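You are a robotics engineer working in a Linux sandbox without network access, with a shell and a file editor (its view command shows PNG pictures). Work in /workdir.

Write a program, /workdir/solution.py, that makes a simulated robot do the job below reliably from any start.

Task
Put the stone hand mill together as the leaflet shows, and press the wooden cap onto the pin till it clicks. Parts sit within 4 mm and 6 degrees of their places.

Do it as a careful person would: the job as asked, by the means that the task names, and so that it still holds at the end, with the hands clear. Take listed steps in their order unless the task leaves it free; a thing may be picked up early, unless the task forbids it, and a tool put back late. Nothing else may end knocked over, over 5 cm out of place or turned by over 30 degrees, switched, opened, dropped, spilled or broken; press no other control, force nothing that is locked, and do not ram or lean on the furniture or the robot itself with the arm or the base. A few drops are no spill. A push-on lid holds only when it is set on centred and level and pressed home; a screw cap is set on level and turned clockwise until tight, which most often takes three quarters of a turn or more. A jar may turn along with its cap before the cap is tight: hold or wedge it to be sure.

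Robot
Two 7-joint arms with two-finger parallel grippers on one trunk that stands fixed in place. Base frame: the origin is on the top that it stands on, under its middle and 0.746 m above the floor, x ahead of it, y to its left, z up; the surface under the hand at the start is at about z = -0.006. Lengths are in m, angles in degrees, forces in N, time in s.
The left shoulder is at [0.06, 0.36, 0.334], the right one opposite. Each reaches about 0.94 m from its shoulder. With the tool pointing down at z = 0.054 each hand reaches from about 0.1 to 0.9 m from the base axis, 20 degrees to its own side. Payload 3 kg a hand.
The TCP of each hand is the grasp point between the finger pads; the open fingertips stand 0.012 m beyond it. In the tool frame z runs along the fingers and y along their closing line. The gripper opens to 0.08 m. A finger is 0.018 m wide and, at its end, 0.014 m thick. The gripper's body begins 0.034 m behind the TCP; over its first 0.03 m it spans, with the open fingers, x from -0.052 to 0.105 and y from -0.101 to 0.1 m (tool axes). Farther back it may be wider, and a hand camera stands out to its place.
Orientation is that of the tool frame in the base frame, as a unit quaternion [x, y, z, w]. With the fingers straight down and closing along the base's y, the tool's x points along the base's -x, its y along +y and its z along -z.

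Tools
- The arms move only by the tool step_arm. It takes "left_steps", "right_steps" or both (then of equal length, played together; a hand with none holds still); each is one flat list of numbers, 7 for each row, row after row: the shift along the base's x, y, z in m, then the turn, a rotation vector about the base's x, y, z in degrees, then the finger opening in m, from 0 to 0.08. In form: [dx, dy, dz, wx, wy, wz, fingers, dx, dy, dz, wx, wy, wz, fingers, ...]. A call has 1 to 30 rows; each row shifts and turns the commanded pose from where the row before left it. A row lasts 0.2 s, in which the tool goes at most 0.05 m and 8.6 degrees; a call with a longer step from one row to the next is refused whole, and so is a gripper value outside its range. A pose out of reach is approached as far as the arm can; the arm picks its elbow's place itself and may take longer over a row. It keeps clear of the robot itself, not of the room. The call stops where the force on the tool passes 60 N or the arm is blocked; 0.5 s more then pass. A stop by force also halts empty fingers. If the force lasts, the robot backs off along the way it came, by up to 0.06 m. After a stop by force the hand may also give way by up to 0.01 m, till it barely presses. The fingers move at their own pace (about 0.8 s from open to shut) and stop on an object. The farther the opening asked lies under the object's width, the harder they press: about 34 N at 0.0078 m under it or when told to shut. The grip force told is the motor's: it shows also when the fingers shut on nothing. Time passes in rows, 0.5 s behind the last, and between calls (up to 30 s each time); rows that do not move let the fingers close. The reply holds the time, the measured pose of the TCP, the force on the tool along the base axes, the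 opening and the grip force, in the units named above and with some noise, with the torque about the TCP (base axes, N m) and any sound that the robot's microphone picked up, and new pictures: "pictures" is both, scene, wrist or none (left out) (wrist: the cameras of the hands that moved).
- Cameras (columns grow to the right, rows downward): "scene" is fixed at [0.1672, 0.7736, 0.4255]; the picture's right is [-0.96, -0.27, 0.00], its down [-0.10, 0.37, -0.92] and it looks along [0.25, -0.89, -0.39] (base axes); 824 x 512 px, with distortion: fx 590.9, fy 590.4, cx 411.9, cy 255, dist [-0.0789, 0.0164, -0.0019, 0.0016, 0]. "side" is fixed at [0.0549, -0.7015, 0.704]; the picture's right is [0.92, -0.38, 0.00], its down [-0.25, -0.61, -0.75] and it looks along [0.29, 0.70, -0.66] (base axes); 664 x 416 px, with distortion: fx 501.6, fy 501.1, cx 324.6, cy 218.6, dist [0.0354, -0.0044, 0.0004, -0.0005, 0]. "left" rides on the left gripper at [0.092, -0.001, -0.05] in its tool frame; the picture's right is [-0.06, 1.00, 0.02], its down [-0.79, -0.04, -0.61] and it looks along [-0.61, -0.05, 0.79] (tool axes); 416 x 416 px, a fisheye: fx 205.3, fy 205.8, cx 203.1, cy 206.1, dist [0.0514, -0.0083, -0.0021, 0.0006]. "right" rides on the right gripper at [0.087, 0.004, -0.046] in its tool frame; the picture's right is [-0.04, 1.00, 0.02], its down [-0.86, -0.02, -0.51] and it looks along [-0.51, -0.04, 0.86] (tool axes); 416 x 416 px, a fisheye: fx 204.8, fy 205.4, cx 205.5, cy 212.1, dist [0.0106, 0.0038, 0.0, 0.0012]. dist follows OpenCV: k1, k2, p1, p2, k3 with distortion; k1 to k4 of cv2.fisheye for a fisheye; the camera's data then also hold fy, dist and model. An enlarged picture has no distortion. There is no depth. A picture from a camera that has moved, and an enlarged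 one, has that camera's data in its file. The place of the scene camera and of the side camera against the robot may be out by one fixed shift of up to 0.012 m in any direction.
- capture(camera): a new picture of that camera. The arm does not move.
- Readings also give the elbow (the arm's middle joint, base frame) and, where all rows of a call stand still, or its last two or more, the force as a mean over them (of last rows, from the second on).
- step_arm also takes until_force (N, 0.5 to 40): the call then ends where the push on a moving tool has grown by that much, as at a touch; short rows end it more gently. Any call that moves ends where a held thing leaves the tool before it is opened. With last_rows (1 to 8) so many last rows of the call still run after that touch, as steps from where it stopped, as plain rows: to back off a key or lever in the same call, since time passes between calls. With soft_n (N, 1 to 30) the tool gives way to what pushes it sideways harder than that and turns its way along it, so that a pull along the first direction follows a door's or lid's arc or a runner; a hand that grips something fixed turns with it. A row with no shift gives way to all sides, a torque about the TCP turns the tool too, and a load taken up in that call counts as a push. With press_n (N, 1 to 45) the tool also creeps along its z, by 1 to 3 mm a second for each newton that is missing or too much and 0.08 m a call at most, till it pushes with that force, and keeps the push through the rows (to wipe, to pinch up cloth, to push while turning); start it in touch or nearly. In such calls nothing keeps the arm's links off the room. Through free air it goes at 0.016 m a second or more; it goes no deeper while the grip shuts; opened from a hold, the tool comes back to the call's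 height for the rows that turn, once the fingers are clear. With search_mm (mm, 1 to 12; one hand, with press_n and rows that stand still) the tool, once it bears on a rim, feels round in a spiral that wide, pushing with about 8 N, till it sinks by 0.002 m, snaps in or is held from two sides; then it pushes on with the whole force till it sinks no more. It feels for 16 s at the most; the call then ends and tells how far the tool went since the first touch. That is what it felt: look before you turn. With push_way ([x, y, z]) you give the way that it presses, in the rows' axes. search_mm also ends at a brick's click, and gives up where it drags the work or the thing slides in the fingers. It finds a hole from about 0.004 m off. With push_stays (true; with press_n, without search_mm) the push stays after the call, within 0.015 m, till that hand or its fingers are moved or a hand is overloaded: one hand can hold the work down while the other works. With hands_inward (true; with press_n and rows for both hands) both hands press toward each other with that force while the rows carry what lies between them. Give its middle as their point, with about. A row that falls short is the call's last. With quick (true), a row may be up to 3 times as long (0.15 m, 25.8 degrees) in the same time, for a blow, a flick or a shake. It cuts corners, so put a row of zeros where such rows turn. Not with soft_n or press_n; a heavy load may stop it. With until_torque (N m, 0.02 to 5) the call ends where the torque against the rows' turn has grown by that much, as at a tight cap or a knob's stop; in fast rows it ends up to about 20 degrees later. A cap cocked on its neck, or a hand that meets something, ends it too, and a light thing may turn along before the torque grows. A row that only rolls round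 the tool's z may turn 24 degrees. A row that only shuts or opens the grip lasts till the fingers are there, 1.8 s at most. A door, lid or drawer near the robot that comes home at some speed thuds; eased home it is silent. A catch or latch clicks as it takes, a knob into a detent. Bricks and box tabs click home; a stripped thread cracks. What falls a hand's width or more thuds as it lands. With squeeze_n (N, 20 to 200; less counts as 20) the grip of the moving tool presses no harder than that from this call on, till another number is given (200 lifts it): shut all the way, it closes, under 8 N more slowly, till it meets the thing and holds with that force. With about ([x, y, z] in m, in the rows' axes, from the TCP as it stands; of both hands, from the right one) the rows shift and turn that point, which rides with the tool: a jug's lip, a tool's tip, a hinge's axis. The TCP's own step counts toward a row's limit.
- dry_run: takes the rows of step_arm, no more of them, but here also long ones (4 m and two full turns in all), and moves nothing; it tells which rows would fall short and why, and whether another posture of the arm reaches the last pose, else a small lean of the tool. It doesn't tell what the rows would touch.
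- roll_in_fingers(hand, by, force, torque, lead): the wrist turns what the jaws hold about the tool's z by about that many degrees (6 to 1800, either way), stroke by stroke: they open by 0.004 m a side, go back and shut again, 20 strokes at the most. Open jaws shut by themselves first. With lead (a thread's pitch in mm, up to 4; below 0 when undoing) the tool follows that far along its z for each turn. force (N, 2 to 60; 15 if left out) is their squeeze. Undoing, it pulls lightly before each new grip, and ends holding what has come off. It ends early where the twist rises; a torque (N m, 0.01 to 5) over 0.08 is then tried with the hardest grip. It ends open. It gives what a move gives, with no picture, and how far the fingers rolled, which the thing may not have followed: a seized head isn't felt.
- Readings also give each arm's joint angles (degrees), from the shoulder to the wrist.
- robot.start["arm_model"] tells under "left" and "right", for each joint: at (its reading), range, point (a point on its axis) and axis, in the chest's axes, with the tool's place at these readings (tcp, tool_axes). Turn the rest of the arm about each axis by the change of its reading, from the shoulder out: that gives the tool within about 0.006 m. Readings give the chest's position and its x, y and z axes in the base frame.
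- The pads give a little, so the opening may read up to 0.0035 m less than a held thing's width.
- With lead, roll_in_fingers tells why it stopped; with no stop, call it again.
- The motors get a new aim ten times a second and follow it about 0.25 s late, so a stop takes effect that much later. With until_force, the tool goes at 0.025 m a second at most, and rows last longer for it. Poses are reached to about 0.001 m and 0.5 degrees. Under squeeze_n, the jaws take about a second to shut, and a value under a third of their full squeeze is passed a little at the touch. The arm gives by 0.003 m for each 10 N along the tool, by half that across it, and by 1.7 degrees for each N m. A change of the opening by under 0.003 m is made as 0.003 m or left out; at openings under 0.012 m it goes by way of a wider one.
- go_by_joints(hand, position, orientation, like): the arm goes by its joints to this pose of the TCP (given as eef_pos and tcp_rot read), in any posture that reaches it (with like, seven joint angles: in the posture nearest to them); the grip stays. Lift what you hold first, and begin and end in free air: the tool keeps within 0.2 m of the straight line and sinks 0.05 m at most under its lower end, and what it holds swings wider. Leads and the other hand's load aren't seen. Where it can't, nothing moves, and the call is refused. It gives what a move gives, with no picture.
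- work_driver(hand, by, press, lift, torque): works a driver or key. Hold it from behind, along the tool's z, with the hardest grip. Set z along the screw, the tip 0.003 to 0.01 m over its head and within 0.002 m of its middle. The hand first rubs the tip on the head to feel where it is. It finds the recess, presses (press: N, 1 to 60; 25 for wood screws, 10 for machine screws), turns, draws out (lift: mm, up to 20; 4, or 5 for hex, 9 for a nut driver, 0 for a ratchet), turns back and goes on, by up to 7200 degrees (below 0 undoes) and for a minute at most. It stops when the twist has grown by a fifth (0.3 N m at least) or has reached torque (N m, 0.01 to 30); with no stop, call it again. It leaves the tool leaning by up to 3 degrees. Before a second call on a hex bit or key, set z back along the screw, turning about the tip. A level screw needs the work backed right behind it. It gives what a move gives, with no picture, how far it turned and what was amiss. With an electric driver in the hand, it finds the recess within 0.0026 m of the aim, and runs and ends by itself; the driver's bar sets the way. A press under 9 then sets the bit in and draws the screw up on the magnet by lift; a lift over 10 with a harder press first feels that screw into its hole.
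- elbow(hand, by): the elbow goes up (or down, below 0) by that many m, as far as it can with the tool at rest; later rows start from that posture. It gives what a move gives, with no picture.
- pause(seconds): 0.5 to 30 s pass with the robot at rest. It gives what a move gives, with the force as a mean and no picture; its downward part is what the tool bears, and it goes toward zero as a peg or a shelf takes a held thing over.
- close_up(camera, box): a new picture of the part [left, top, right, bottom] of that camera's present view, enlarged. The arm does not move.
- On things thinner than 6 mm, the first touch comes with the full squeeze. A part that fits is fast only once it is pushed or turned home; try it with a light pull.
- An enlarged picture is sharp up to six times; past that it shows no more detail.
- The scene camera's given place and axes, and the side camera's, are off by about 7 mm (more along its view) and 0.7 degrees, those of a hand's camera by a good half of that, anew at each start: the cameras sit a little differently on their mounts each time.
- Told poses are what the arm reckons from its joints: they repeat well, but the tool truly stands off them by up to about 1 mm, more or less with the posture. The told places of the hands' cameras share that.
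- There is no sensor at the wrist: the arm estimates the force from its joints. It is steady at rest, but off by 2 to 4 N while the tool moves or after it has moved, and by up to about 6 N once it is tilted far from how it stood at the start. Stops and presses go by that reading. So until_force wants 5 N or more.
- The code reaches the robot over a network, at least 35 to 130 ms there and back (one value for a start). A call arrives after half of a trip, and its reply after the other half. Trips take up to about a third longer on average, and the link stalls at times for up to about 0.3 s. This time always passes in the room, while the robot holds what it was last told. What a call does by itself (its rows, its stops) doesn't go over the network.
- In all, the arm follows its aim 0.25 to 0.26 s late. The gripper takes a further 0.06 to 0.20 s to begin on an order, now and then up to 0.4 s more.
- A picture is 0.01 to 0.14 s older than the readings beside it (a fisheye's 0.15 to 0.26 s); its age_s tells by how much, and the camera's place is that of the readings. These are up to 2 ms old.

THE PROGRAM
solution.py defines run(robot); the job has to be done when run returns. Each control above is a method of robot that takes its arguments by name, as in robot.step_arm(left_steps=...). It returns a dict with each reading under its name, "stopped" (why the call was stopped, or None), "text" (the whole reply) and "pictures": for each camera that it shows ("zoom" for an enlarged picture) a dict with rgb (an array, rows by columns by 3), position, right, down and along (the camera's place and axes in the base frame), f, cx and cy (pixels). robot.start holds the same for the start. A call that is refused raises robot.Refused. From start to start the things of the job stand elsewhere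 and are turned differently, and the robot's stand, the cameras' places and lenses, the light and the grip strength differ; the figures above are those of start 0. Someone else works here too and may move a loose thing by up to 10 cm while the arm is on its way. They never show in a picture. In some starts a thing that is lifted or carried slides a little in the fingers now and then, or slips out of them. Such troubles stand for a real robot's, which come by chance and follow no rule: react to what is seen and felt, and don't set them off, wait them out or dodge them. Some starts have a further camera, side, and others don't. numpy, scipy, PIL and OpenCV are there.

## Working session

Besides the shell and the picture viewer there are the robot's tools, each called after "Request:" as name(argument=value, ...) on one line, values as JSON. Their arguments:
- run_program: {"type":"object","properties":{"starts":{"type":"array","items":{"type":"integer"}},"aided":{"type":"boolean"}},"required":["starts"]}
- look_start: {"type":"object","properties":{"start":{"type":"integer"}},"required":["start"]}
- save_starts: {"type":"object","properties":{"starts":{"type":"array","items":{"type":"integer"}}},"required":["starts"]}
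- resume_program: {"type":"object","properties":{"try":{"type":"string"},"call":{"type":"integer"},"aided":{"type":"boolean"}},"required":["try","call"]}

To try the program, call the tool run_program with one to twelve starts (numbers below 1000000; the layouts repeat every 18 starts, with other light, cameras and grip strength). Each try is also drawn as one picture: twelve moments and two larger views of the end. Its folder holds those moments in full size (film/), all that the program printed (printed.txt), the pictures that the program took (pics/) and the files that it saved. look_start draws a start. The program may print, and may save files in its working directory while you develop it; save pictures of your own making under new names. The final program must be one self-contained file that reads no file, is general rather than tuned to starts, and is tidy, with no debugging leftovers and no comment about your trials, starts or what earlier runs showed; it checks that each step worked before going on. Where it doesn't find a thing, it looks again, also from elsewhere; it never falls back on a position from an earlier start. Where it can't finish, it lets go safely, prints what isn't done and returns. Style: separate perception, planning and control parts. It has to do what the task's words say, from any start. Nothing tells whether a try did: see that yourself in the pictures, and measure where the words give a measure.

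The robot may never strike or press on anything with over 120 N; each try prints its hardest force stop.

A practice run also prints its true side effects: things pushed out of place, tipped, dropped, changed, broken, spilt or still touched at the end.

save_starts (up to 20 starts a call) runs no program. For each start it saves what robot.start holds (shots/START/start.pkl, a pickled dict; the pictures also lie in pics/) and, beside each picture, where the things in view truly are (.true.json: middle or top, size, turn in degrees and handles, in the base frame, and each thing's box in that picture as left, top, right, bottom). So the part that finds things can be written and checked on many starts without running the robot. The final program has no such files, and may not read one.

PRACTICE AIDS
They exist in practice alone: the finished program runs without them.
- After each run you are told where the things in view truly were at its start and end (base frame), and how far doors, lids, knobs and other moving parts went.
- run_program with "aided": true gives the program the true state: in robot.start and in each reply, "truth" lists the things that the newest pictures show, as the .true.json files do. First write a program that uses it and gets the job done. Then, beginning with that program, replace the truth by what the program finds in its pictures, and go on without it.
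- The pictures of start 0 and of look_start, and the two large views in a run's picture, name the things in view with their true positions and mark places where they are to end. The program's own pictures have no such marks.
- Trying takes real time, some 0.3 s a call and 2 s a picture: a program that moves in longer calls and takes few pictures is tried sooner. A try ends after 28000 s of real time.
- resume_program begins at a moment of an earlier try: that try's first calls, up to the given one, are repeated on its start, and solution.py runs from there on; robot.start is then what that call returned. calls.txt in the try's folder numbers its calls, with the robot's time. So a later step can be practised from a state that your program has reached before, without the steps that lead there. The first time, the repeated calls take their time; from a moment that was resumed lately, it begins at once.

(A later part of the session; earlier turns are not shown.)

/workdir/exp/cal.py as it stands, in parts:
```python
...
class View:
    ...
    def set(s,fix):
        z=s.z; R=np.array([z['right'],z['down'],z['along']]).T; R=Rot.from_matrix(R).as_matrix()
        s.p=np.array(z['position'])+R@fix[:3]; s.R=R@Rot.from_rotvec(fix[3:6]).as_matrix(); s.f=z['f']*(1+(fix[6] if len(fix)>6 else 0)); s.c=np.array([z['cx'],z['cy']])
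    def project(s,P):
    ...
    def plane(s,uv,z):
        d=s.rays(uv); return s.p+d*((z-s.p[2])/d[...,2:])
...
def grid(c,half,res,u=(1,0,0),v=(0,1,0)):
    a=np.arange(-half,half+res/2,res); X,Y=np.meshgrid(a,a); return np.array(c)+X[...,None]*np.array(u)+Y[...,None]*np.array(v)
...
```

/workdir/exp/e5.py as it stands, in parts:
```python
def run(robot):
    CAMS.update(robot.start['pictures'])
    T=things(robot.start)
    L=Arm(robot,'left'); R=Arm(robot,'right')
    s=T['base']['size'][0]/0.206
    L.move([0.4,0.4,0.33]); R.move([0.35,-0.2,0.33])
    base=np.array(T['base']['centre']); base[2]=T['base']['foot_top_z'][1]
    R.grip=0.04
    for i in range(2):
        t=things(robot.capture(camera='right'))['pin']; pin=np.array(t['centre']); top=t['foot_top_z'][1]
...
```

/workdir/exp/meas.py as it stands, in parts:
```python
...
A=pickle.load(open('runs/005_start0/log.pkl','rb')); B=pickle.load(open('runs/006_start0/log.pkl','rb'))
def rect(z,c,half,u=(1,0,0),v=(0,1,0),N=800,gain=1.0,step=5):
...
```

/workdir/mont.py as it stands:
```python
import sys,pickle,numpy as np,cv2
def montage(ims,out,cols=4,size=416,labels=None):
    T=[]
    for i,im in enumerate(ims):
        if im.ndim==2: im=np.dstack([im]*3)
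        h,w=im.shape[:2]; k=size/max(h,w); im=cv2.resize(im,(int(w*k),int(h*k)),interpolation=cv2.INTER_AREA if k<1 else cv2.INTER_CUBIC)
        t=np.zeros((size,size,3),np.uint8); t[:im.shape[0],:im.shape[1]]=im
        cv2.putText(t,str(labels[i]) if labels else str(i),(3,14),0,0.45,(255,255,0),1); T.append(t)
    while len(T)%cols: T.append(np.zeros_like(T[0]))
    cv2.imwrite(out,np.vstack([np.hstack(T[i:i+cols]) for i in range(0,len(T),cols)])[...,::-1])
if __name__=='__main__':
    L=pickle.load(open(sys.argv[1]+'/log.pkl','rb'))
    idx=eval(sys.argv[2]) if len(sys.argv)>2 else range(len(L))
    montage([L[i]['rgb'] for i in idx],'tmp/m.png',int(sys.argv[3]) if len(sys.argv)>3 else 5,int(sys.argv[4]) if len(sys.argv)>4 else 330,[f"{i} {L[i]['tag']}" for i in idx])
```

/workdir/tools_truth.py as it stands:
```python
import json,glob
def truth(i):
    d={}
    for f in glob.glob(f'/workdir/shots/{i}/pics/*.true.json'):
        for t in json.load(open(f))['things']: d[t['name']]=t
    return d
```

View /workdir/tmp/m.png

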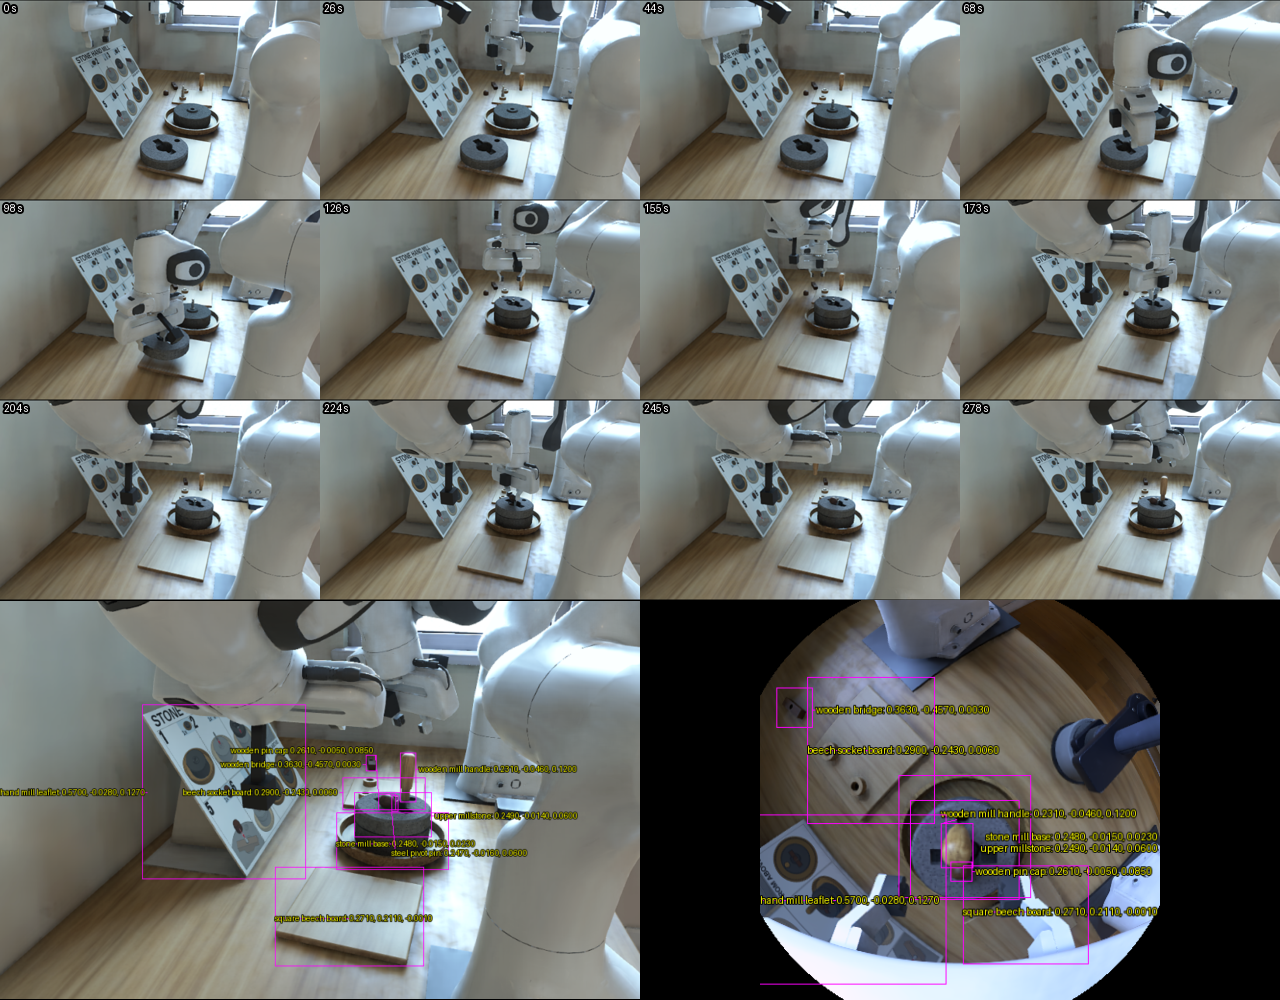

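```bash
cd /workdir; cat > exp/room.py <<'EOF'
import sys; sys.path.insert(0,'exp'); sys.path.insert(0,'.')
from meas import *
from tools_truth import truth
def proj(L,P):
    c=(P-L['position'])@np.array([L['right'],L['down'],L['along']]).T; x=c[...,:2]/c[...,2:]; r2=(x**2).sum(-1,keepdims=True); k=L['dist']
    return (x*(1+k[0]*r2+k[1]*r2**2)*L['f']+[L['cx'],L['cy']]).astype(np.float32)
ims=[]
for i,cam in ((5,'scene'),(15,'scene'),(22,'scene'),(25,'scene'),(37,'side'),(12,'scene')):
    L=pickle.load(open(f'shots/{i}/start.pkl','rb'))['pictures'][cam]; T=truth(i)
    G=grid([0.3,0,-0.006],1.0,0.004,(0,-1,0),(-1,0,0))[100:400,:500]; uv=proj(L,G); im=cv2.remap(L['rgb'],uv[...,0],uv[...,1],1)
    for y in range(-8,9,2):
        cv2.putText(im,str(y),(250-y*25-4,10),0,0.35,(255,255,0))
        for x in range(-2,9,2): cv2.drawMarker(im,(250-y*25,225-x*25),(255,0,0),0,4); cv2.putText(im,str(x),(0,229-x*25),0,0.35,(255,255,0))
    ims.append(im)
top=np.vstack([np.hstack(ims[:3]),np.hstack(ims[3:])])
H=np.array([0.36,-0.15,0.2])
bot=np.hstack([rect(B[2],H+[0,0,0.08],0.14,(1,0,0),(0,0,-1),N=500,step=20,gain=1.3),rect(B[5],H+[0,0,0.08],0.14,(1,0,0),(0,0,-1),N=500,step=20,gain=1.3),rect(A[10],[0.331,-0.197,0.018],0.025,N=500,gain=1.3)])
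cv2.imwrite('tmp/m.png',np.vstack([top,bot])[...,::-1])
# leaflet corners by triangulation in start 5 / 23 frames
L=pickle.load(open('shots/0/start.pkl','rb'))['pictures']['scene']; t=truth(0)['hand mill leaflet']; R=Rot.from_euler('z',t['yaw'],degrees=True).as_matrix()
for p in ([-.21,-.0965,-.1325],[-.21,.0965,.1325],[.21,.0965,.1325],[-.21,.0965,-.1325],[-.21,.08,.1325]): print(p,proj(L,np.array(t['centre'])+R@p))
EOF
python3 exp/room.py
```

```text
[-0.21, -0.0965, -0.1325] [320.4292 366.0667]
[-0.21, 0.0965, 0.1325] [156.86365 160.92934]
[0.21, 0.0965, 0.1325] [290.28183 107.6593 ]
[-0.21, 0.0965, -0.1325] [188.4151  349.49008]
[-0.21, 0.08, 0.1325] [168.83174 161.44849]
```

View /workdir/tmp/m.png

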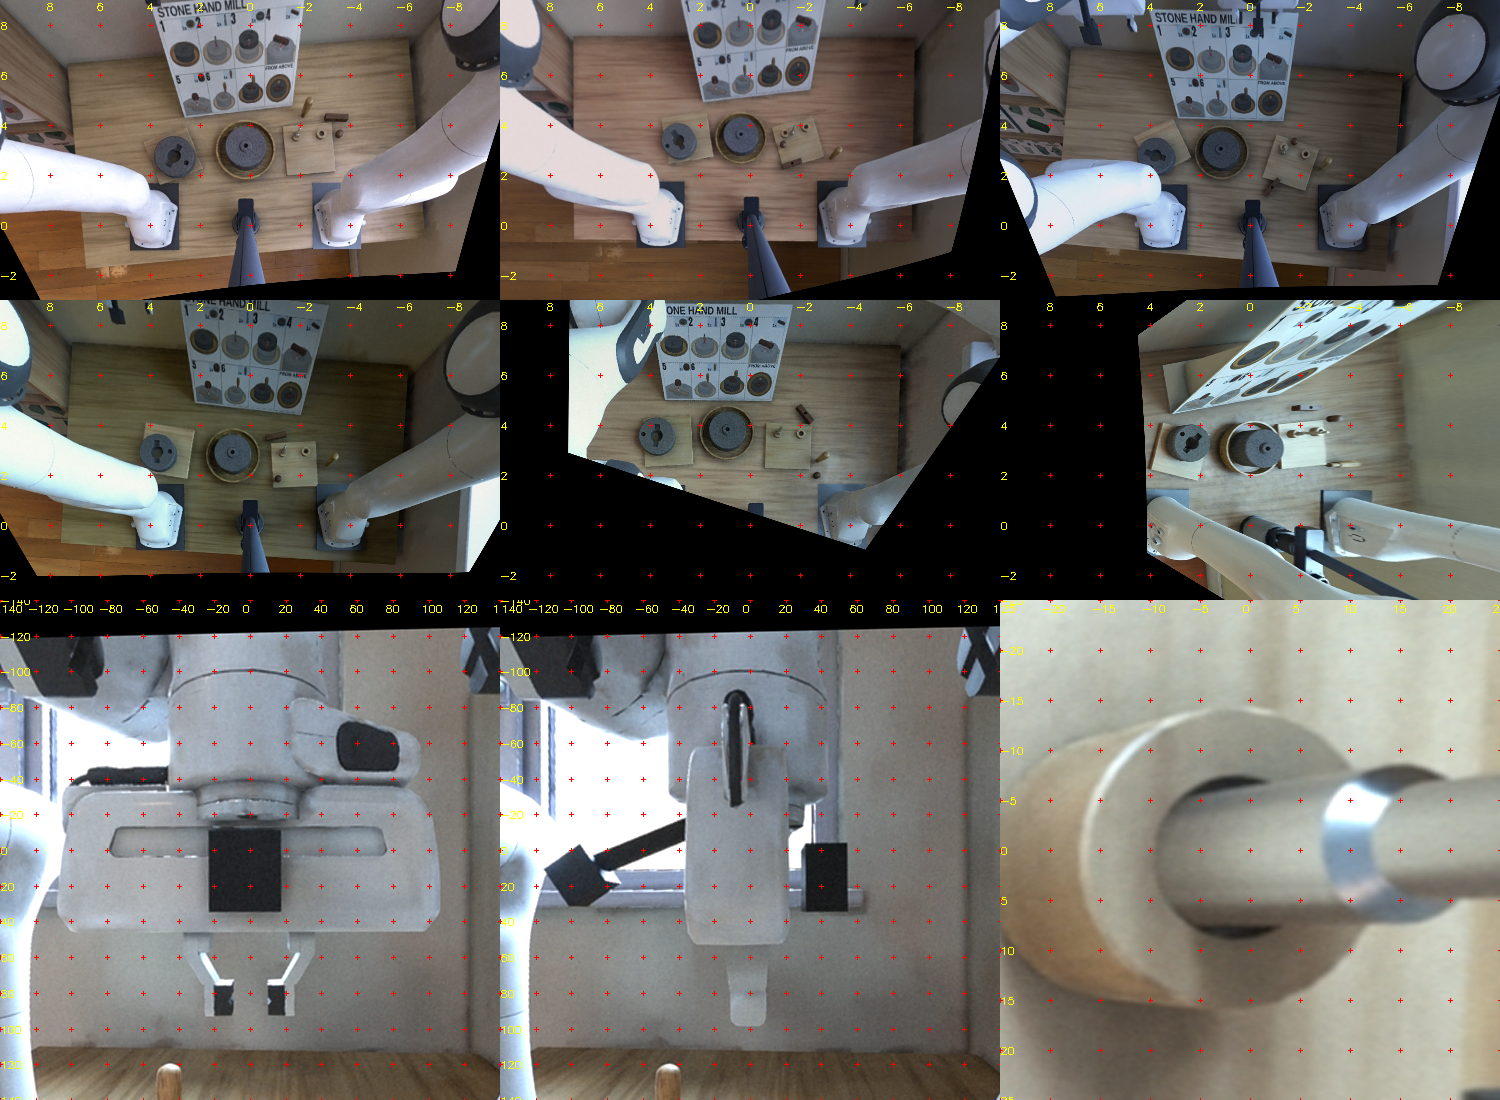

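```bash
cd /workdir; mkdir -p src
cat > src/a_geometry.py <<'EOF'
"""Assemble the stone hand mill: pin, upper stone, bridge, cap (pressed till it clicks), handle.

Geometry:   poses, and the shapes of the parts and of the hand.
Perception: finds those shapes in the hand cameras' pictures and calibrates the cameras.
Planning:   chooses viewpoints, grips and routes that keep clear of everything.
Control:    drives the arms and carries out the steps, checking each one.

Poses are 4 x 4 matrices in the base frame, in metres. Shapes are written in millimetres
for a mill of nominal size; the size of the mill at hand is measured on its base.
"""
import itertools
from dataclasses import dataclass, replace
from functools import cached_property, lru_cache

import cv2
import numpy as np
from scipy.optimize import least_squares
from scipy.spatial.transform import Rotation

# ======================================================================================
# Geometry
# ======================================================================================

MM = 0.001
X, Y, Z = np.eye(3)


def unit(v):
    return v / np.maximum(np.linalg.norm(v, axis=-1, keepdims=True), 1e-12)


def length(v):
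    return np.linalg.norm(v, axis=-1)


def shift(v):
    pose = np.eye(4)
    pose[:3, 3] = v
    return pose


def turn(degrees):
    """The pose that turns by a rotation vector."""
    pose = np.eye(4)
    pose[:3, :3] = cv2.Rodrigues(np.radians(np.asarray(degrees, float)))[0]
    return pose


def turn_about(point, degrees):
    return shift(point) @ turn(degrees) @ shift(-point)


def inverse(pose):
    return np.linalg.inv(pose)


def origin(pose):
    return pose[:3, 3]


def axis(pose):
    return pose[:3, 2]


def apply(pose, points):
    return points @ pose[:3, :3].T + pose[:3, 3]


def to_local(pose, points):
    return (points - pose[:3, 3]) @ pose[:3, :3]


def turn_between(start, end):
    return Rotation.from_matrix(end[:3, :3] @ start[:3, :3].T).as_rotvec(degrees=True)


def angle_between(a, b):
    return np.degrees(np.arccos(np.clip(unit(a) @ unit(b), -1, 1)))


def swing(a, b):
    """The shortest rotation vector that takes direction a to direction b."""
    normal = np.cross(a, b)
    if length(normal) < 1e-9:
        normal = np.cross(a, Y if abs(a[1]) < 0.9 else X)
    return unit(normal) * angle_between(a, b)


def heading(v):
    return np.degrees(np.arctan2(v[1], v[0]))


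def wrap(degrees):
    return (degrees + 180) % 360 - 180


FINGERS_DOWN = turn(180 * Y)


def box_distance(points, low, high):
    outside = np.maximum(low - points, points - high)
    return length(np.maximum(outside, 0)) + np.minimum(outside.max(-1), 0)


def box_surface(low, high, spacing):
    ticks = [np.linspace(a, b, int(np.ceil((b - a) / spacing)) + 1) for a, b in zip(low, high)]
    points = np.stack(np.meshgrid(*ticks), -1).reshape(-1, 3)
    return points[box_distance(points, low, high) > -1e-9]


def straight_edge(start, end, normal_a, normal_b, spacing):
    """Edge samples: each is a point, a tangent and the normals of the two faces."""
    start, end = np.array(start, float), np.array(end, float)
    count = max(2, round(length(end - start) / spacing))
    return np.array([[start + (end - start) * (i + 0.5) / count, unit(end - start), normal_a, normal_b]
                     for i in range(count)])


def round_edge(centre, radius, normal_a, normal_b, spacing):
    """Edge samples on a level circle; the normals are given as (outward, upward)."""
    count = max(16, round(2 * np.pi * radius / spacing))
    angles = np.arange(count) * 2 * np.pi / count
    out = np.outer(np.cos(angles), X) + np.outer(np.sin(angles), Y)
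    return np.stack([centre + radius * out, np.cross(Z, out),
                     normal_a[0] * out + normal_a[1] * Z, normal_b[0] * out + normal_b[1] * Z], 1)


class Shape:
    """A solid that stands on its origin, with z up. Sharp edges show even inside its outline."""

    def __init__(self, radius, height):
        self.radius, self.height = radius, height
        self.edges, self.sharp = np.zeros((0, 4, 3)), np.zeros(0, bool)

    def add_edge(self, samples, sharp=True):
        self.edges = np.concatenate([self.edges, samples])
        self.sharp = np.concatenate([self.sharp, np.full(len(samples), sharp)])

    def outline(self, eye):
        """Points and tangents of the lines that face the eye."""
        facing = np.einsum("nij,nj->ni", self.edges[:, 2:], eye - self.edges[:, 0]) > 0
        shown = (facing[:, 0] != facing[:, 1]) | (self.sharp & facing[:, 0])
        return self.edges[shown, 0], self.edges[shown, 1]


class Block(Shape):
    def __init__(self, size, spacing, bore=0.0):
        super().__init__(np.hypot(size[0], size[1]) / 2, size[2])
        self.low = np.array([-size[0] / 2, -size[1] / 2, 0])
        self.high = self.low + size
        self.surface = box_surface(self.low, self.high, 2 * spacing)
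        for i, a, b in itertools.product(range(3), (-1, 1), (-1, 1)):
            along, first, second = np.roll(np.eye(3), -i, 0)
            middle = (self.low + self.high + (a * first + b * second) * size) / 2
            half = along * size / 2
            self.add_edge(straight_edge(middle - half, middle + half, a * first, b * second, spacing), False)
        if bore:
            self.add_edge(round_edge(0 * Z, bore, (0, -1), (0, -1), spacing / 2))
            self.add_edge(round_edge(size[2] * Z, bore, (0, 1), (0, 1), spacing / 2))

    def distance(self, points):
        return box_distance(points, self.low, self.high)


class Turned(Shape):
    """A solid of revolution. Its profile of (radius, height) corners runs up the outer side."""

    def __init__(self, profile, spacing, sharp=()):
        self.corners = np.array(profile, float)
        super().__init__(*self.corners.max(0))
        self.sides = np.roll(self.corners, -1, 0) - self.corners
        normals = unit(self.sides)[:, ::-1] * [1, -1]
        flanks = []
        for i, (corner, side) in enumerate(zip(self.corners, self.sides)):
            if corner[0] > 0:
                ring_spacing = min(spacing, max(corner[0] / 8, 1.0))
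                self.add_edge(round_edge(corner[1] * Z, corner[0], normals[i - 1], normals[i], ring_spacing),
                              i in sharp)
            if side[1] > 0:
                count = max(1, round(length(side) / spacing))
                flanks += [[*(corner + side * (k + 0.5) / count), *normals[i]] for k in range(count)]
        self.flanks = np.array(flanks)
        rings = [*self.corners[self.corners[:, 0] > 0], *self.flanks[::3, :2]]
        self.surface = np.concatenate([round_edge(z * Z, r, (0, 1), (0, 1), 5.0)[:, 0] for r, z in rings])

    def outline(self, eye):
        points, tangents = ([part] for part in super().outline(eye))
        r, z, outward, upward = self.flanks.T
        cosine = (r * outward - upward * (eye[2] - z)) / (outward * max(np.hypot(*eye[:2]), 1e-6))
        grazed = np.abs(cosine) < 1
        r, z, outward, upward = self.flanks[grazed].T
        for sign in (-1, 1):
            angle = np.arctan2(eye[1], eye[0]) + sign * np.arccos(cosine[grazed])
            c, s = np.cos(angle), np.sin(angle)
            points.append(np.array([r * c, r * s, z]).T)
            tangents.append(np.array([-upward * c, -upward * s, outward]).T)
        return np.concatenate(points), np.concatenate(tangents)

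    def distance(self, points):
        r = np.hypot(points[..., 0], points[..., 1])[..., None] - self.corners[:, 0]
        z = points[..., 2:] - self.corners[:, 1]
        dr, dz = self.sides.T
        along = np.clip((r * dr + z * dz) / (dr * dr + dz * dz), 0, 1)
        on_axis = (self.corners[:, 0] == 0) & (dr == 0)
        gap = np.hypot(r - along * dr, z - along * dz)[..., ~on_axis].min(-1)
        crossed = ((z < 0) != (z < dz)) & ((r * dz < z * dr) == (dz > 0)) & ~on_axis
        return np.where(crossed.sum(-1) % 2, -gap, gap)


STONE_RADIUS, STONE_HEIGHT, EYE_RADIUS = 68.0, 29.4, 22.5
SLOT_HALF_LENGTH, SLOT_HALF_WIDTH, SLOT_DEPTH = 42.2, 10.75, 9.8
HANDLE_OFFSET, HANDLE_HOLE_RADIUS, TENON_LENGTH = 49.2, 8.4, 23.5
BED_HEIGHT, BOSS_HEIGHT, BORE_FLOOR = 51.0, 56.9, 33.6
BRIDGE_SIZE = (81.0, 19.6, 17.6)
BOARD_HEIGHT = 9.8


class Runner(Turned):
    """The upper stone: its slot runs along x and its handle hole lies on +y."""

    def __init__(self):
        r, h, eye = STONE_RADIUS, STONE_HEIGHT, EYE_RADIUS
        super().__init__([(eye, 0), (r - 1, 0), (r, 1), (r, h - 3), (r - 3, h), (eye + 2, h), (eye, h - 2)],
                         4.0, sharp=(6,))
        self.slot_low = np.array([-SLOT_HALF_LENGTH, -SLOT_HALF_WIDTH, h - SLOT_DEPTH])
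        self.slot_high = np.array([SLOT_HALF_LENGTH, SLOT_HALF_WIDTH, 2 * h])
        kept = box_distance(self.edges[:, 0], self.slot_low, self.slot_high) > 0
        self.edges, self.sharp = self.edges[kept], self.sharp[kept]
        for a, b in itertools.product((-1, 1), repeat=2):
            corner = (a * SLOT_HALF_LENGTH, b * SLOT_HALF_WIDTH, h)
            self.add_edge(straight_edge((a * eye, corner[1], h), corner, Z, Z, 1.2))
            self.add_edge(straight_edge((corner[0], 0, h), corner, Z, Z, 1.2))
        self.add_edge(round_edge(HANDLE_OFFSET * Y + h * Z, HANDLE_HOLE_RADIUS, (0, 1), (0, 1), 0.9))

    def distance(self, points):
        slot = box_distance(points, self.slot_low, self.slot_high)
        hole = np.hypot(points[..., 0], points[..., 1] - HANDLE_OFFSET) - HANDLE_HOLE_RADIUS
        return np.maximum(super().distance(points), -np.minimum(slot, hole))


class Easel(Shape):
    """The leaflet on its stand: its foot runs along y and it leans back toward +x."""

    def __init__(self, width=420.0, slope=300.0, lean=np.radians(30), depth=193.0):
        super().__init__(np.hypot(width / 2, depth), slope * np.cos(lean) + 5)
        top, half = slope * np.array([np.sin(lean), 0, np.cos(lean)]), width / 2 * Y
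        self.normal = np.array([-np.cos(lean), 0, np.sin(lean)])
        self.low, self.high = -half, half + depth * X + self.height * Z
        for start, end in ((-half, half), (top - half, top + half), (-half, top - half), (half, top + half)):
            self.add_edge(straight_edge(start + 3 * Z, end + 3 * Z, self.normal, self.normal, 8.0))

    def distance(self, points):
        return np.maximum(box_distance(points, self.low, self.high), points @ self.normal)


SHAPES = {
    "base": Turned([(0, 0), (99, 0), (103, 20), (97, 20), (94, 8), (STONE_RADIUS, 8),
                    (STONE_RADIUS, BED_HEIGHT - 2), (STONE_RADIUS - 2, BED_HEIGHT), (21.5, BED_HEIGHT),
                    (17.6, BOSS_HEIGHT), (8.3, BOSS_HEIGHT), (7.35, BOSS_HEIGHT - 1), (7.35, BORE_FLOOR),
                    (0, BORE_FLOOR)], 5.0, sharp=(3, 9, 11)),
    "stone": Runner(),
    "pin": Turned([(0, 0), (5.9, 0), (6.85, 1), (6.85, 25.5), (4.9, 27.5), (4.9, 55.5), (3.9, 56),
                   (3.9, 63.3), (3, 64.3), (0, 64.3)], 1.2, sharp=(3,)),
    "bridge": Block(BRIDGE_SIZE, 2.0, bore=5.6),
    "cap": Turned([(0, 0), (11.8, 0), (12.75, 2), (12.75, 13.7), (10.8, 18.6), (5.9, 21.6), (0, 21.6)], 1.0),
    "handle": Turned([(0, 0), (6.9, 0), (7.85, 1), (7.85, TENON_LENGTH), (9.8, TENON_LENGTH), (11.8, 38),
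                      (13.2, 66), (12.2, 83), (9.5, 88), (4.5, 90.3), (0, 90.3)], 1.5),
    "socket": Turned([(8.2, 0), (14.7, 0), (14.7, 13.7), (8.2, 13.7)], 1.5, sharp=(2, 3)),
    "board": Block((176.5, 176.5, BOARD_HEIGHT), 6.0),
    "leaflet": Easel(),
}


@dataclass(frozen=True, eq=False)
class Thing:
    """A shape at a pose; score tells how well the pictures bear it out, from 0 to 1."""
    kind: str
    pose: np.ndarray
    scale: float = 1.0
    score: float = 0.0

    @property
    def shape(self):
        return SHAPES[self.kind]

    @property
    def mm(self):
        return self.scale * MM

    @property
    def middle(self):
        return self.on_axis(self.shape.height / 2)

    @property
    def extent(self):
        return np.hypot(self.shape.radius, self.shape.height / 2) * self.mm

    @property
    def tilt(self):
        return angle_between(axis(self.pose), Z)

    def on_axis(self, height):
        return apply(self.pose, height * self.mm * Z)

    def at(self, pose):
        return replace(self, pose=pose)

    def moved(self, motion):
        return self.at(motion @ self.pose)

    def surface(self):
        return apply(self.pose, self.shape.surface * self.mm)

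    def distance(self, points):
        return self.shape.distance(to_local(self.pose, points) / self.mm) * self.mm

    def outline(self, eye):
        points, tangents = self.shape.outline(to_local(self.pose, eye) / self.mm)
        return apply(self.pose, points * self.mm), tangents @ self.pose[:3, :3].T

    def set_down(self, spot):
        """The thing in the same attitude, resting with its middle over spot."""
        foot = np.array([*self.middle[:2], self.surface()[:, 2].min()])
        return self.moved(shift(spot - foot))


FINGERTIP = 12 * MM


def finger_boxes(gap):
    """The fingers in the tool frame, as boxes (frame, low corner, high corner)."""
    boxes = []
    for side in (0, 180):
        pad = turn(side * Z) @ shift(gap / 2 * Y)
        shank = pad @ shift(np.array([0, 12, -5]) * MM) @ turn(30 * X)
        boxes += [(pad, (-9, 0, -5.5), (9, 15, 12)), (shank, (-10, -4, -22), (10, 4, 0)),
                  (pad, (-10.5, 12, -36), (10.5, 27, -23))]
    return [(frame, np.array(low) * MM, np.array(high) * MM) for frame, low, high in boxes]


PALM_BOX = (np.eye(4), np.array([-23, -103, -112]) * MM, np.array([23, 103, -34]) * MM)


@lru_cache(maxsize=None)
def finger_points(gap):
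    return np.concatenate([apply(frame, box_surface(low, high, 4.5 * MM))
                           for frame, low, high in finger_boxes(gap)])


def body_points(camera):
    """Points on the palm, the camera with its bracket and the wrist, in the tool frame."""
    boxes = [(PALM_BOX[1] / MM, PALM_BOX[2] / MM, 11), ((-53, -19, -88), (-28, 19, -48), 11),
             (camera / MM - (14, 16, 30), camera / MM + (24, 16, 6), 10), ((23, -7, -100), (85, 7, -68), 14),
             ((-48, -100, -165), (48, 100, -112), 25), ((-60, -60, -290), (60, 60, -165), 25)]
    return np.concatenate([box_surface(np.array(low), np.array(high), step) for low, high, step in boxes]) * MM


EOF
cat > src/b_perception.py <<'EOF'
# ======================================================================================
# Perception
# ======================================================================================

EDGE_CONTRAST = 0.02
DIRECTIONS = 12


def camera_pose(picture):
    pose = shift(picture["position"])
    axes = np.column_stack([picture["right"], picture["down"], picture["along"]])
    pose[:3, :3] = Rotation.from_matrix(axes).as_matrix()
    return pose


def lens_project(lens, points):
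    """Pixels of points given in the camera's frame."""
    centre = np.array([lens["cx"], lens["cy"]])
    if lens.get("model") != "fisheye":
        return points[..., :2] / np.maximum(points[..., 2:], 1e-4) * lens["f"] + centre
    angle = np.arctan2(length(points[..., :2]), points[..., 2])[..., None]
    bent = angle * np.polyval([*lens["dist"][::-1], 1], np.minimum(angle, 1.4) ** 2)
    return unit(points[..., :2]) * bent * [lens["f"], lens["fy"]] + centre


def sample(image, pixels):
    pixels = np.clip(pixels, -1e4, 1e4).astype(np.float32)
    return cv2.remap(image, pixels[..., 0], pixels[..., 1], cv2.INTER_LINEAR)


def peak_offset(before, peak, after):
    return np.clip(0.5 * (before - after) / np.minimum(before - 2 * peak + after, -1e-9), -1, 1)


class HandCamera:
    """A hand's camera: its told place on the tool, and the correction that calibration finds."""

    def __init__(self, picture, tool):
        self.lens = picture
        self.told_mount = inverse(tool) @ camera_pose(picture)
        self.correction = np.eye(4)

    @property
    def mount(self):
        return self.told_mount @ self.correction

    def frame(self, tool, points, margin):
        """The square part of the camera's picture that holds the points with a margin round them."""
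        local = to_local(tool @ self.mount, points)
        pixels = lens_project(self.lens, local)
        size = min(self.lens["rgb"].shape[:2])
        half = np.ptp(pixels, axis=0).max() / 2 + self.lens["f"] * margin / length(local).min()
        half = np.clip(half, size / 14, size / 3)
        centre = np.clip((pixels.min(0) + pixels.max(0)) / 2, half, size - half)
        return [int(v) for v in (*(centre - half), *(centre + half))]


class View:
    """One picture of a hand camera."""

    def __init__(self, picture, camera, gap):
        self.picture, self.camera, self.gap = picture, camera, gap
        self.told_pose = camera_pose(picture)
        self.tool = self.told_pose @ inverse(camera.told_mount)
        self.size = np.array(picture["rgb"].shape[1::-1])

    @property
    def pose(self):
        return self.told_pose @ self.camera.correction

    @property
    def eye(self):
        return origin(self.pose)

    def project(self, points):
        return lens_project(self.picture, to_local(self.pose, points))

    def on_level(self, pixels, height):
        """Where the rays through pixels of an enlarged picture meet a level plane."""
        flat = (pixels - [self.picture["cx"], self.picture["cy"]]) / self.picture["f"]
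        rays = np.column_stack([flat, np.ones(len(flat))]) @ self.pose[:3, :3].T
        return self.eye + rays * (height - self.eye[2]) / rays[:, 2:]

    def linearise(self, points, tangents):
        """Pixels of edge points, their change per metre of shift, and the edges' normals."""
        pixels = self.project(points[:, None] + np.vstack([0 * Z, 1e-4 * np.eye(3)]))
        rate = (pixels[:, 1:] - pixels[:, :1]) / 1e-4
        along = unit(np.einsum("ni,nij->nj", tangents, rate))
        return pixels[:, 0], rate, along[:, ::-1] * [-1, 1]

    def shows(self, points, obstacles=()):
        """Which points lie in the picture, hidden neither by the hand nor by the obstacles."""
        pixels = self.project(points)
        shown = ((pixels > 4) & (pixels < self.size - 5)).all(1)
        shown &= unit(points - self.eye) @ axis(self.pose) > 0.5
        for frame, low, high in [*finger_boxes(self.gap), PALM_BOX]:
            eye = to_local(self.tool @ frame, self.eye)
            rays = to_local(self.tool @ frame, points) - eye + 1e-12
            near, far = (low - 0.7 * MM - eye) / rays, (high + 0.7 * MM - eye) / rays
            enter, leave = np.minimum(near, far).max(1), np.maximum(near, far).min(1)
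            shown &= ~((enter < leave) & (enter < 1) & (leave > 0))
        steps = np.cumsum(np.linspace(1, 9, 28))[:, None] * MM
        for thing in obstacles:
            trail = points[shown, None] + unit(self.eye - points[shown])[:, None] * steps
            near = length(trail - thing.middle) < thing.extent
            near[near] = thing.distance(trail[near]) < -0.15 * MM
            shown[shown] = ~near.any(1)
        return shown

    @cached_property
    def colour(self):
        return cv2.GaussianBlur(self.picture["rgb"].astype(np.float32), (0, 0), 0.9)

    @cached_property
    def tensor(self):
        """Products of the colour gradients (xx, xy, yy), relative to the brightness nearby."""
        level = 8 * (cv2.GaussianBlur(self.colour.mean(2), (0, 0), 8)[..., None] + 15)
        gx = cv2.Sobel(self.colour, cv2.CV_32F, 1, 0) / level
        gy = cv2.Sobel(self.colour, cv2.CV_32F, 0, 1) / level
        gx, gy = (2 * g - g.mean(2, keepdims=True) for g in (gx, gy))
        return np.dstack([(gx * gx).mean(2), (gx * gy).mean(2), (gy * gy).mean(2)])

    @staticmethod
    def contrast(tensor, nx, ny):
        """The strength of an edge with this normal; edges that run another way count for nothing."""
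        xx, xy, yy = np.moveaxis(tensor, -1, 0)
        across = xx * nx * nx + 2 * xy * nx * ny + yy * ny * ny
        return np.sqrt(np.maximum(across - 5 * (xx + yy - across), 0))

    def profiles(self, pixels, normals, offsets):
        """Edge strength at offsets along each normal, averaged over a short piece of the edge."""
        line = pixels[:, None] + normals[:, None] * offsets[:, None]
        along = normals[:, None, ::-1] * [-1, 1]
        tensor = sum(sample(self.tensor, line + k * along) for k in (-1.5, 0, 1.5)) / 3
        return self.contrast(tensor, normals[:, :1], normals[:, 1:])

    @cached_property
    def edge_maps(self):
        """For each direction, how surely such an edge passes within a pixel or so."""
        maps = []
        for angle in np.arange(DIRECTIONS) * np.pi / DIRECTIONS:
            strength = self.contrast(self.tensor, np.cos(angle), np.sin(angle)).astype(np.float32)
            usual = cv2.GaussianBlur(strength, (0, 0), 7)
            sure = strength / (strength + usual + EDGE_CONTRAST)
            maps.append(cv2.GaussianBlur(cv2.dilate(sure, np.ones((3, 3))), (0, 0), 0.6))
        return np.array(maps)


def visible_outline(thing, view, obstacles):
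    points, tangents = thing.outline(view.eye)
    shown = view.shows(points, [thing, *obstacles])
    return points[shown], tangents[shown]


def match_edges(view, points, tangents, reach):
    """For each outline point: its offset to the picture's edge nearby (pixels), how sure that
    edge is, and how the offset changes when the point shifts."""
    pixels, rate, normals = view.linearise(points, tangents)
    gain = np.einsum("nij,nj->ni", rate, normals)
    span = np.clip(reach * np.median(length(gain)), 2, 40)
    offsets = np.arange(-np.ceil(span) - 1, np.ceil(span) + 2)
    strength = view.profiles(pixels, normals, offsets)
    before, middle, after = strength[:, :-2], strength[:, 1:-1], strength[:, 2:]
    sure = middle / (middle + EDGE_CONTRAST) * ((middle >= before) & (middle > after))
    best = np.arange(len(points)), (sure * np.exp(-(offsets[1:-1] / span) ** 2)).argmax(1)
    return offsets[1:-1][best[1]] + peak_offset(before[best], middle[best], after[best]), sure[best], gain, span


def agreement(thing, views, obstacles=()):
    """How much of the thing's visible outline lies on edges of the pictures, from 0 to 1."""
    marks = []
    for view in views:
        points, tangents = visible_outline(thing, view, obstacles)
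        if len(points) >= 8:
            offset, sure, _, span = match_edges(view, points, tangents, 0.8 * MM)
            marks.append(np.minimum(2 * sure, 1) * np.exp(-(offset / (0.6 * span)) ** 2))
    return float(np.concatenate(marks).mean()) if marks else 0.0


FREE = (0.02, 0.02, 0.02, 0.5, 0.5, 0.5, 0)
LEVEL = (0.02, 0.02, 0.02, 0, 0, 0.5, 0)
SLIDING = (0.02, 0.02, 0, 0, 0, 0.5, 0)
LEVEL_AND_SIZE = (0.02, 0.02, 0.02, 0, 0, 0.5, 0.1)


def fit(thing, views, freedom=FREE, reach=4 * MM, obstacles=(), frame=np.eye(4)):
    """Move the thing till its outline lies on the pictures' edges.

    freedom tells how far it is expected to shift (m) and turn (rad) along the axes of frame,
    and to change in size."""
    spread = np.diag(np.array(freedom, float))
    spread[:3], spread[3:6] = frame[:3, :3] @ spread[:3], frame[:3, :3] @ spread[3:6]
    travelled = np.zeros(7)
    for window in np.geomspace(reach, 0.7 * MM, 9):
        rows, offsets, weights, spans = [], [], [], []
        for view in views:
            points, tangents = visible_outline(thing, view, obstacles)
            if len(points) < 8:
                continue
            offset, sure, gain, span = match_edges(view, points, tangents, window)
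            arm = points - thing.middle
            rows.append(np.column_stack([gain, np.cross(arm, gain), (arm * gain).sum(1)]) @ spread)
            offsets.append(offset)
            weights.append(0.2 * sure ** 2)
            spans.append(np.full(len(points), span))
        if not rows:
            return replace(thing, score=0.0)
        rows, offsets, weights, spans = map(np.concatenate, (rows, offsets, weights, spans))
        step = np.zeros(7)
        for softness in (1, 0.5, 0.3, 0.3):
            weighted = rows.T * weights / (1 + ((offsets - rows @ step) / (softness * spans)) ** 2) ** 2
            step = np.linalg.solve(weighted @ rows + np.eye(7), weighted @ offsets - travelled)
        travelled += step
        change = spread @ step
        grown = replace(thing, scale=thing.scale * (1 + change[6]))
        thing = grown.moved(shift(thing.middle + change[:3]) @ turn(np.degrees(change[3:6])) @ shift(-grown.middle))
    return replace(thing, score=agreement(thing, views, obstacles))


def sweep(guesses, spots, shifts, views, obstacles=(), detail=48):
    """Try each guess, moved to each spot and by each small shift; the best matches come first."""
    found = []
    shifts = shifts.astype(np.float32)
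    for spot in spots:
        things = [guess.moved(shift(spot)) for guess in guesses]
        top = things[0].middle + Z * min(things[0].extent, 0.03)
        seeing = [view for view in views if view.shows(top[None], obstacles)[0]]
        seeing = sorted(seeing, key=lambda view: length(view.eye - spot) / view.picture["f"])[:4]
        if len(seeing) < min(2, len(views)):
            continue
        total = np.full((len(things), len(shifts)), 0.15)
        for view in seeing:
            outlines = [np.stack(thing.outline(view.eye)) for thing in things]
            points, tangents = np.concatenate(
                [line[:, np.linspace(0, line.shape[1] - 1, detail).astype(int)] for line in outlines], 1)
            pixels, rate, normals = view.linearise(points, tangents)
            way = np.round(np.arctan2(normals[:, 1], normals[:, 0]) / np.pi * DIRECTIONS).astype(int) % DIRECTIONS
            column, row = (np.clip((pixels[:, i:i + 1] + 0.5).astype(np.float32)
                                   + rate[..., i].astype(np.float32) @ shifts.T, 0, view.size[i] - 1).astype(np.int32)
                           for i in (0, 1))
            marks = view.edge_maps.ravel()[(way[:, None] * view.size[1] + row) * view.size[0] + column]
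            total += marks.reshape(len(things), detail, -1).mean(1)
        total /= len(seeing) + 0.5
        for i in np.argsort(-total.max(1))[:4]:
            found.append(replace(things[i].moved(shift(shifts[total[i].argmax()])), score=total[i].max()))
    return best_first(found)


def best_first(things):
    return sorted(things, key=lambda thing: -thing.score)


def distinct(things, spacing, count):
    kept = []
    for thing in things:
        if len(kept) < count and all(length(thing.middle - other.middle) > spacing for other in kept):
            kept.append(thing)
    return kept


def lattice(xs, ys, zs):
    return np.array(list(itertools.product(xs, ys, zs)), float)


def span_of(half, step):
    return np.linspace(-half, half, 2 * round(half / step) + 1)


def match_speckles(views, centre, radius, reach):
    """Pixels of the same patches of a stone's speckled top in all views: (patch, view, 2)."""
    pitch, half = 0.4 * MM, 22
    ticks = span_of(radius + reach + 0.012, pitch)
    ground = centre + np.dstack([*np.meshgrid(ticks, ticks), np.zeros((len(ticks),) * 2)])
    pitch, slack = ticks[1] - ticks[0], round(reach / pitch)
    flats = []
    for view in views:
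        grey = np.log(sample(view.colour, view.project(ground)).mean(2) + 10)
        flats.append(np.clip(grey - cv2.GaussianBlur(grey, (0, 0), 4), -0.1, 0.1))
    patches = []
    for k, angle in enumerate(np.radians(np.arange(0, 360, 15))):
        out = np.array([np.cos(angle), np.sin(angle)]) * radius * (1 - 0.2 * (k % 2))
        x, y = np.round(len(ticks) // 2 + out / pitch).astype(int)
        patch, wide = flats[0][y - half:y + half + 1, x - half:x + half + 1], half + slack
        pixels = []
        for view, flat in zip(views, flats):
            match = cv2.matchTemplate(flat[y - wide:y + wide + 1, x - wide:x + wide + 1], patch, cv2.TM_CCOEFF_NORMED)
            i, j = np.add(cv2.minMaxLoc(match[1:-1, 1:-1])[3], 1)
            if match[j, i] > 0.5:
                moved = [i + peak_offset(*match[j, i - 1:i + 2]) - slack,
                         j + peak_offset(*match[j - 1:j + 2, i]) - slack, 0]
                pixels.append(view.project(ground[y, x] + np.array(moved) * pitch))
        if len(pixels) == len(views):
            patches.append(pixels)
    return np.array(patches)


def calibrate(camera, views, centre, radius):
    """Correct the camera's place so that its views of a level speckled face agree.

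    Returns the face's height, or None if they cannot be made to agree."""
    def scatter(values):
        camera.correction = shift(values[:3] * MM) @ turn(values[3:6])
        points = np.array([view.on_level(patches[:, k], values[6] * MM)[:, :2] for k, view in enumerate(views)])
        return np.concatenate([(points - points.mean(0)).ravel() / MM, 0.05 * values[:3], 0.5 * values[3:6]])

    camera.correction = np.eye(4)
    values = np.array([0, 0, 0, 0, 0, 0, centre[2] / MM])
    for reach in (14 * MM, 3 * MM):
        patches = match_speckles(views, np.array([*centre[:2], values[6] * MM]), radius, reach)
        if len(patches) < 6:
            break
        values = least_squares(scatter, values, loss="soft_l1", f_scale=0.2).x
        error = np.median(np.abs(scatter(values)))
    else:
        if error < 0.3:
            return values[6] * MM
    camera.correction = np.eye(4)
    return None


EOF
cat > exp/t1.py <<'EOF'
import sys,pickle,time; sys.path.insert(0,'.')
exec(open('src/a_geometry.py').read()+open('src/b_perception.py').read())
from mont import montage
def draw(view,things,obs=(),k=2):
    im=view.picture['rgb'].astype(np.float32); im=np.clip(im*(120/np.median(im.mean(2)+1))**0.7,0,255).astype(np.uint8)
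    im=cv2.resize(im,None,fx=k,fy=k,interpolation=cv2.INTER_CUBIC)
    for t in things:
        p,_=visible_outline(t,view,[o for o in obs if o is not t])
        for u in view.project(p): cv2.circle(im,tuple(np.round(((u+.5)*k-.5)*8).astype(int)),8,(0,255,0),-1,cv2.LINE_AA,3)
    return im
def desc(t): return f"{t.kind} o={np.round(origin(t.pose)*1e3,1)} mid={np.round(t.middle*1e3,1)} yaw={heading(t.pose[:3,0]):.1f} tilt={t.tilt:.1f} s={t.scale:.4f} score={t.score:.2f}"
if __name__=='__main__':
    A=pickle.load(open('runs/005_start0/log.pkl','rb')); B=pickle.load(open('runs/006_start0/log.pkl','rb'))
    S=pickle.load(open('shots/0/start.pkl','rb'))
    C={h:HandCamera(S['pictures'][h],shift(S[h+'_eef_pos'])@FINGERS_DOWN) for h in ('left','right')}
    V=lambda z:View(z,C[z['hand']],z['gap'])
    vb=[V(z) for z in A[:7]]; vs=[V(z) for z in A[12:19]]
    t=time.time()
    print(calibrate(C['right'],vb[:6],np.array([0.263,-0.003,0.05]),0.047),calibrate(C['left'],vs[:6],np.array([0.307,0.229,0.03]),0.047),time.time()-t)
    b=fit(Thing('base',shift([0.262,-0.004,-0.005])),vb,LEVEL_AND_SIZE); print(desc(b),time.time()-t)
    s=fit(Thing('stone',shift([0.306,0.228,0.006])@turn(141*Z)),vs,LEVEL_AND_SIZE); print(desc(s))
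    c=fit(Thing('cap',shift([0.423,-0.252,-0.006])),[V(B[12]),V(B[13])],LEVEL); print(desc(c))
    h=fit(Thing('handle',shift([0.267,-0.362,-0.006])),[V(B[20]),V(B[21])],LEVEL); print(desc(h))
    br=fit(Thing('bridge',shift([0.407,-0.369,-0.006])@turn(-65*Z)),[V(B[6])],LEVEL); print(desc(br))
    p=fit(Thing('pin',shift([0.331,-0.197,0.104])),[V(A[11])],LEVEL); print(desc(p),origin(V(A[11]).tool))
    montage([draw(vb[2],[b]),draw(vb[3],[b]),draw(vs[3],[s]),draw(V(B[13]),[c]),draw(V(B[21]),[h]),draw(V(A[11]),[p])],'tmp/m.png',3,520)
EOF
python3 exp/t1.py
```

```text
0.0449516501948227 0.03449877240079276 0.4437112808227539
base o=[261.   -5.3  -5.7] mid=[261.   -5.3  22.8] yaw=0.1 tilt=0.0 s=1.0010 score=0.49 0.9724726676940918
stone o=[306.5 229.    4.9] mid=[306.5 229.   19.7] yaw=143.1 tilt=0.0 s=1.0070 score=0.78
cap o=[ 423.3 -251.6   -7.4] mid=[ 423.3 -251.6    3.4] yaw=-1.6 tilt=0.0 s=1.0000 score=0.95
handle o=[ 266.1 -362.3   -7.5] mid=[ 266.1 -362.3   37.7] yaw=-0.0 tilt=0.0 s=1.0000 score=0.66
bridge o=[ 406.8 -368.6   -6.6] mid=[ 406.8 -368.6    2.2] yaw=-65.1 tilt=0.0 s=1.0000 score=0.81
pin o=[ 331.5 -197.5  102.8] mid=[ 331.5 -197.5  135. ] yaw=0.0 tilt=0.0 s=1.0000 score=0.68 [ 0.33020472 -0.1972521   0.15261325]
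```

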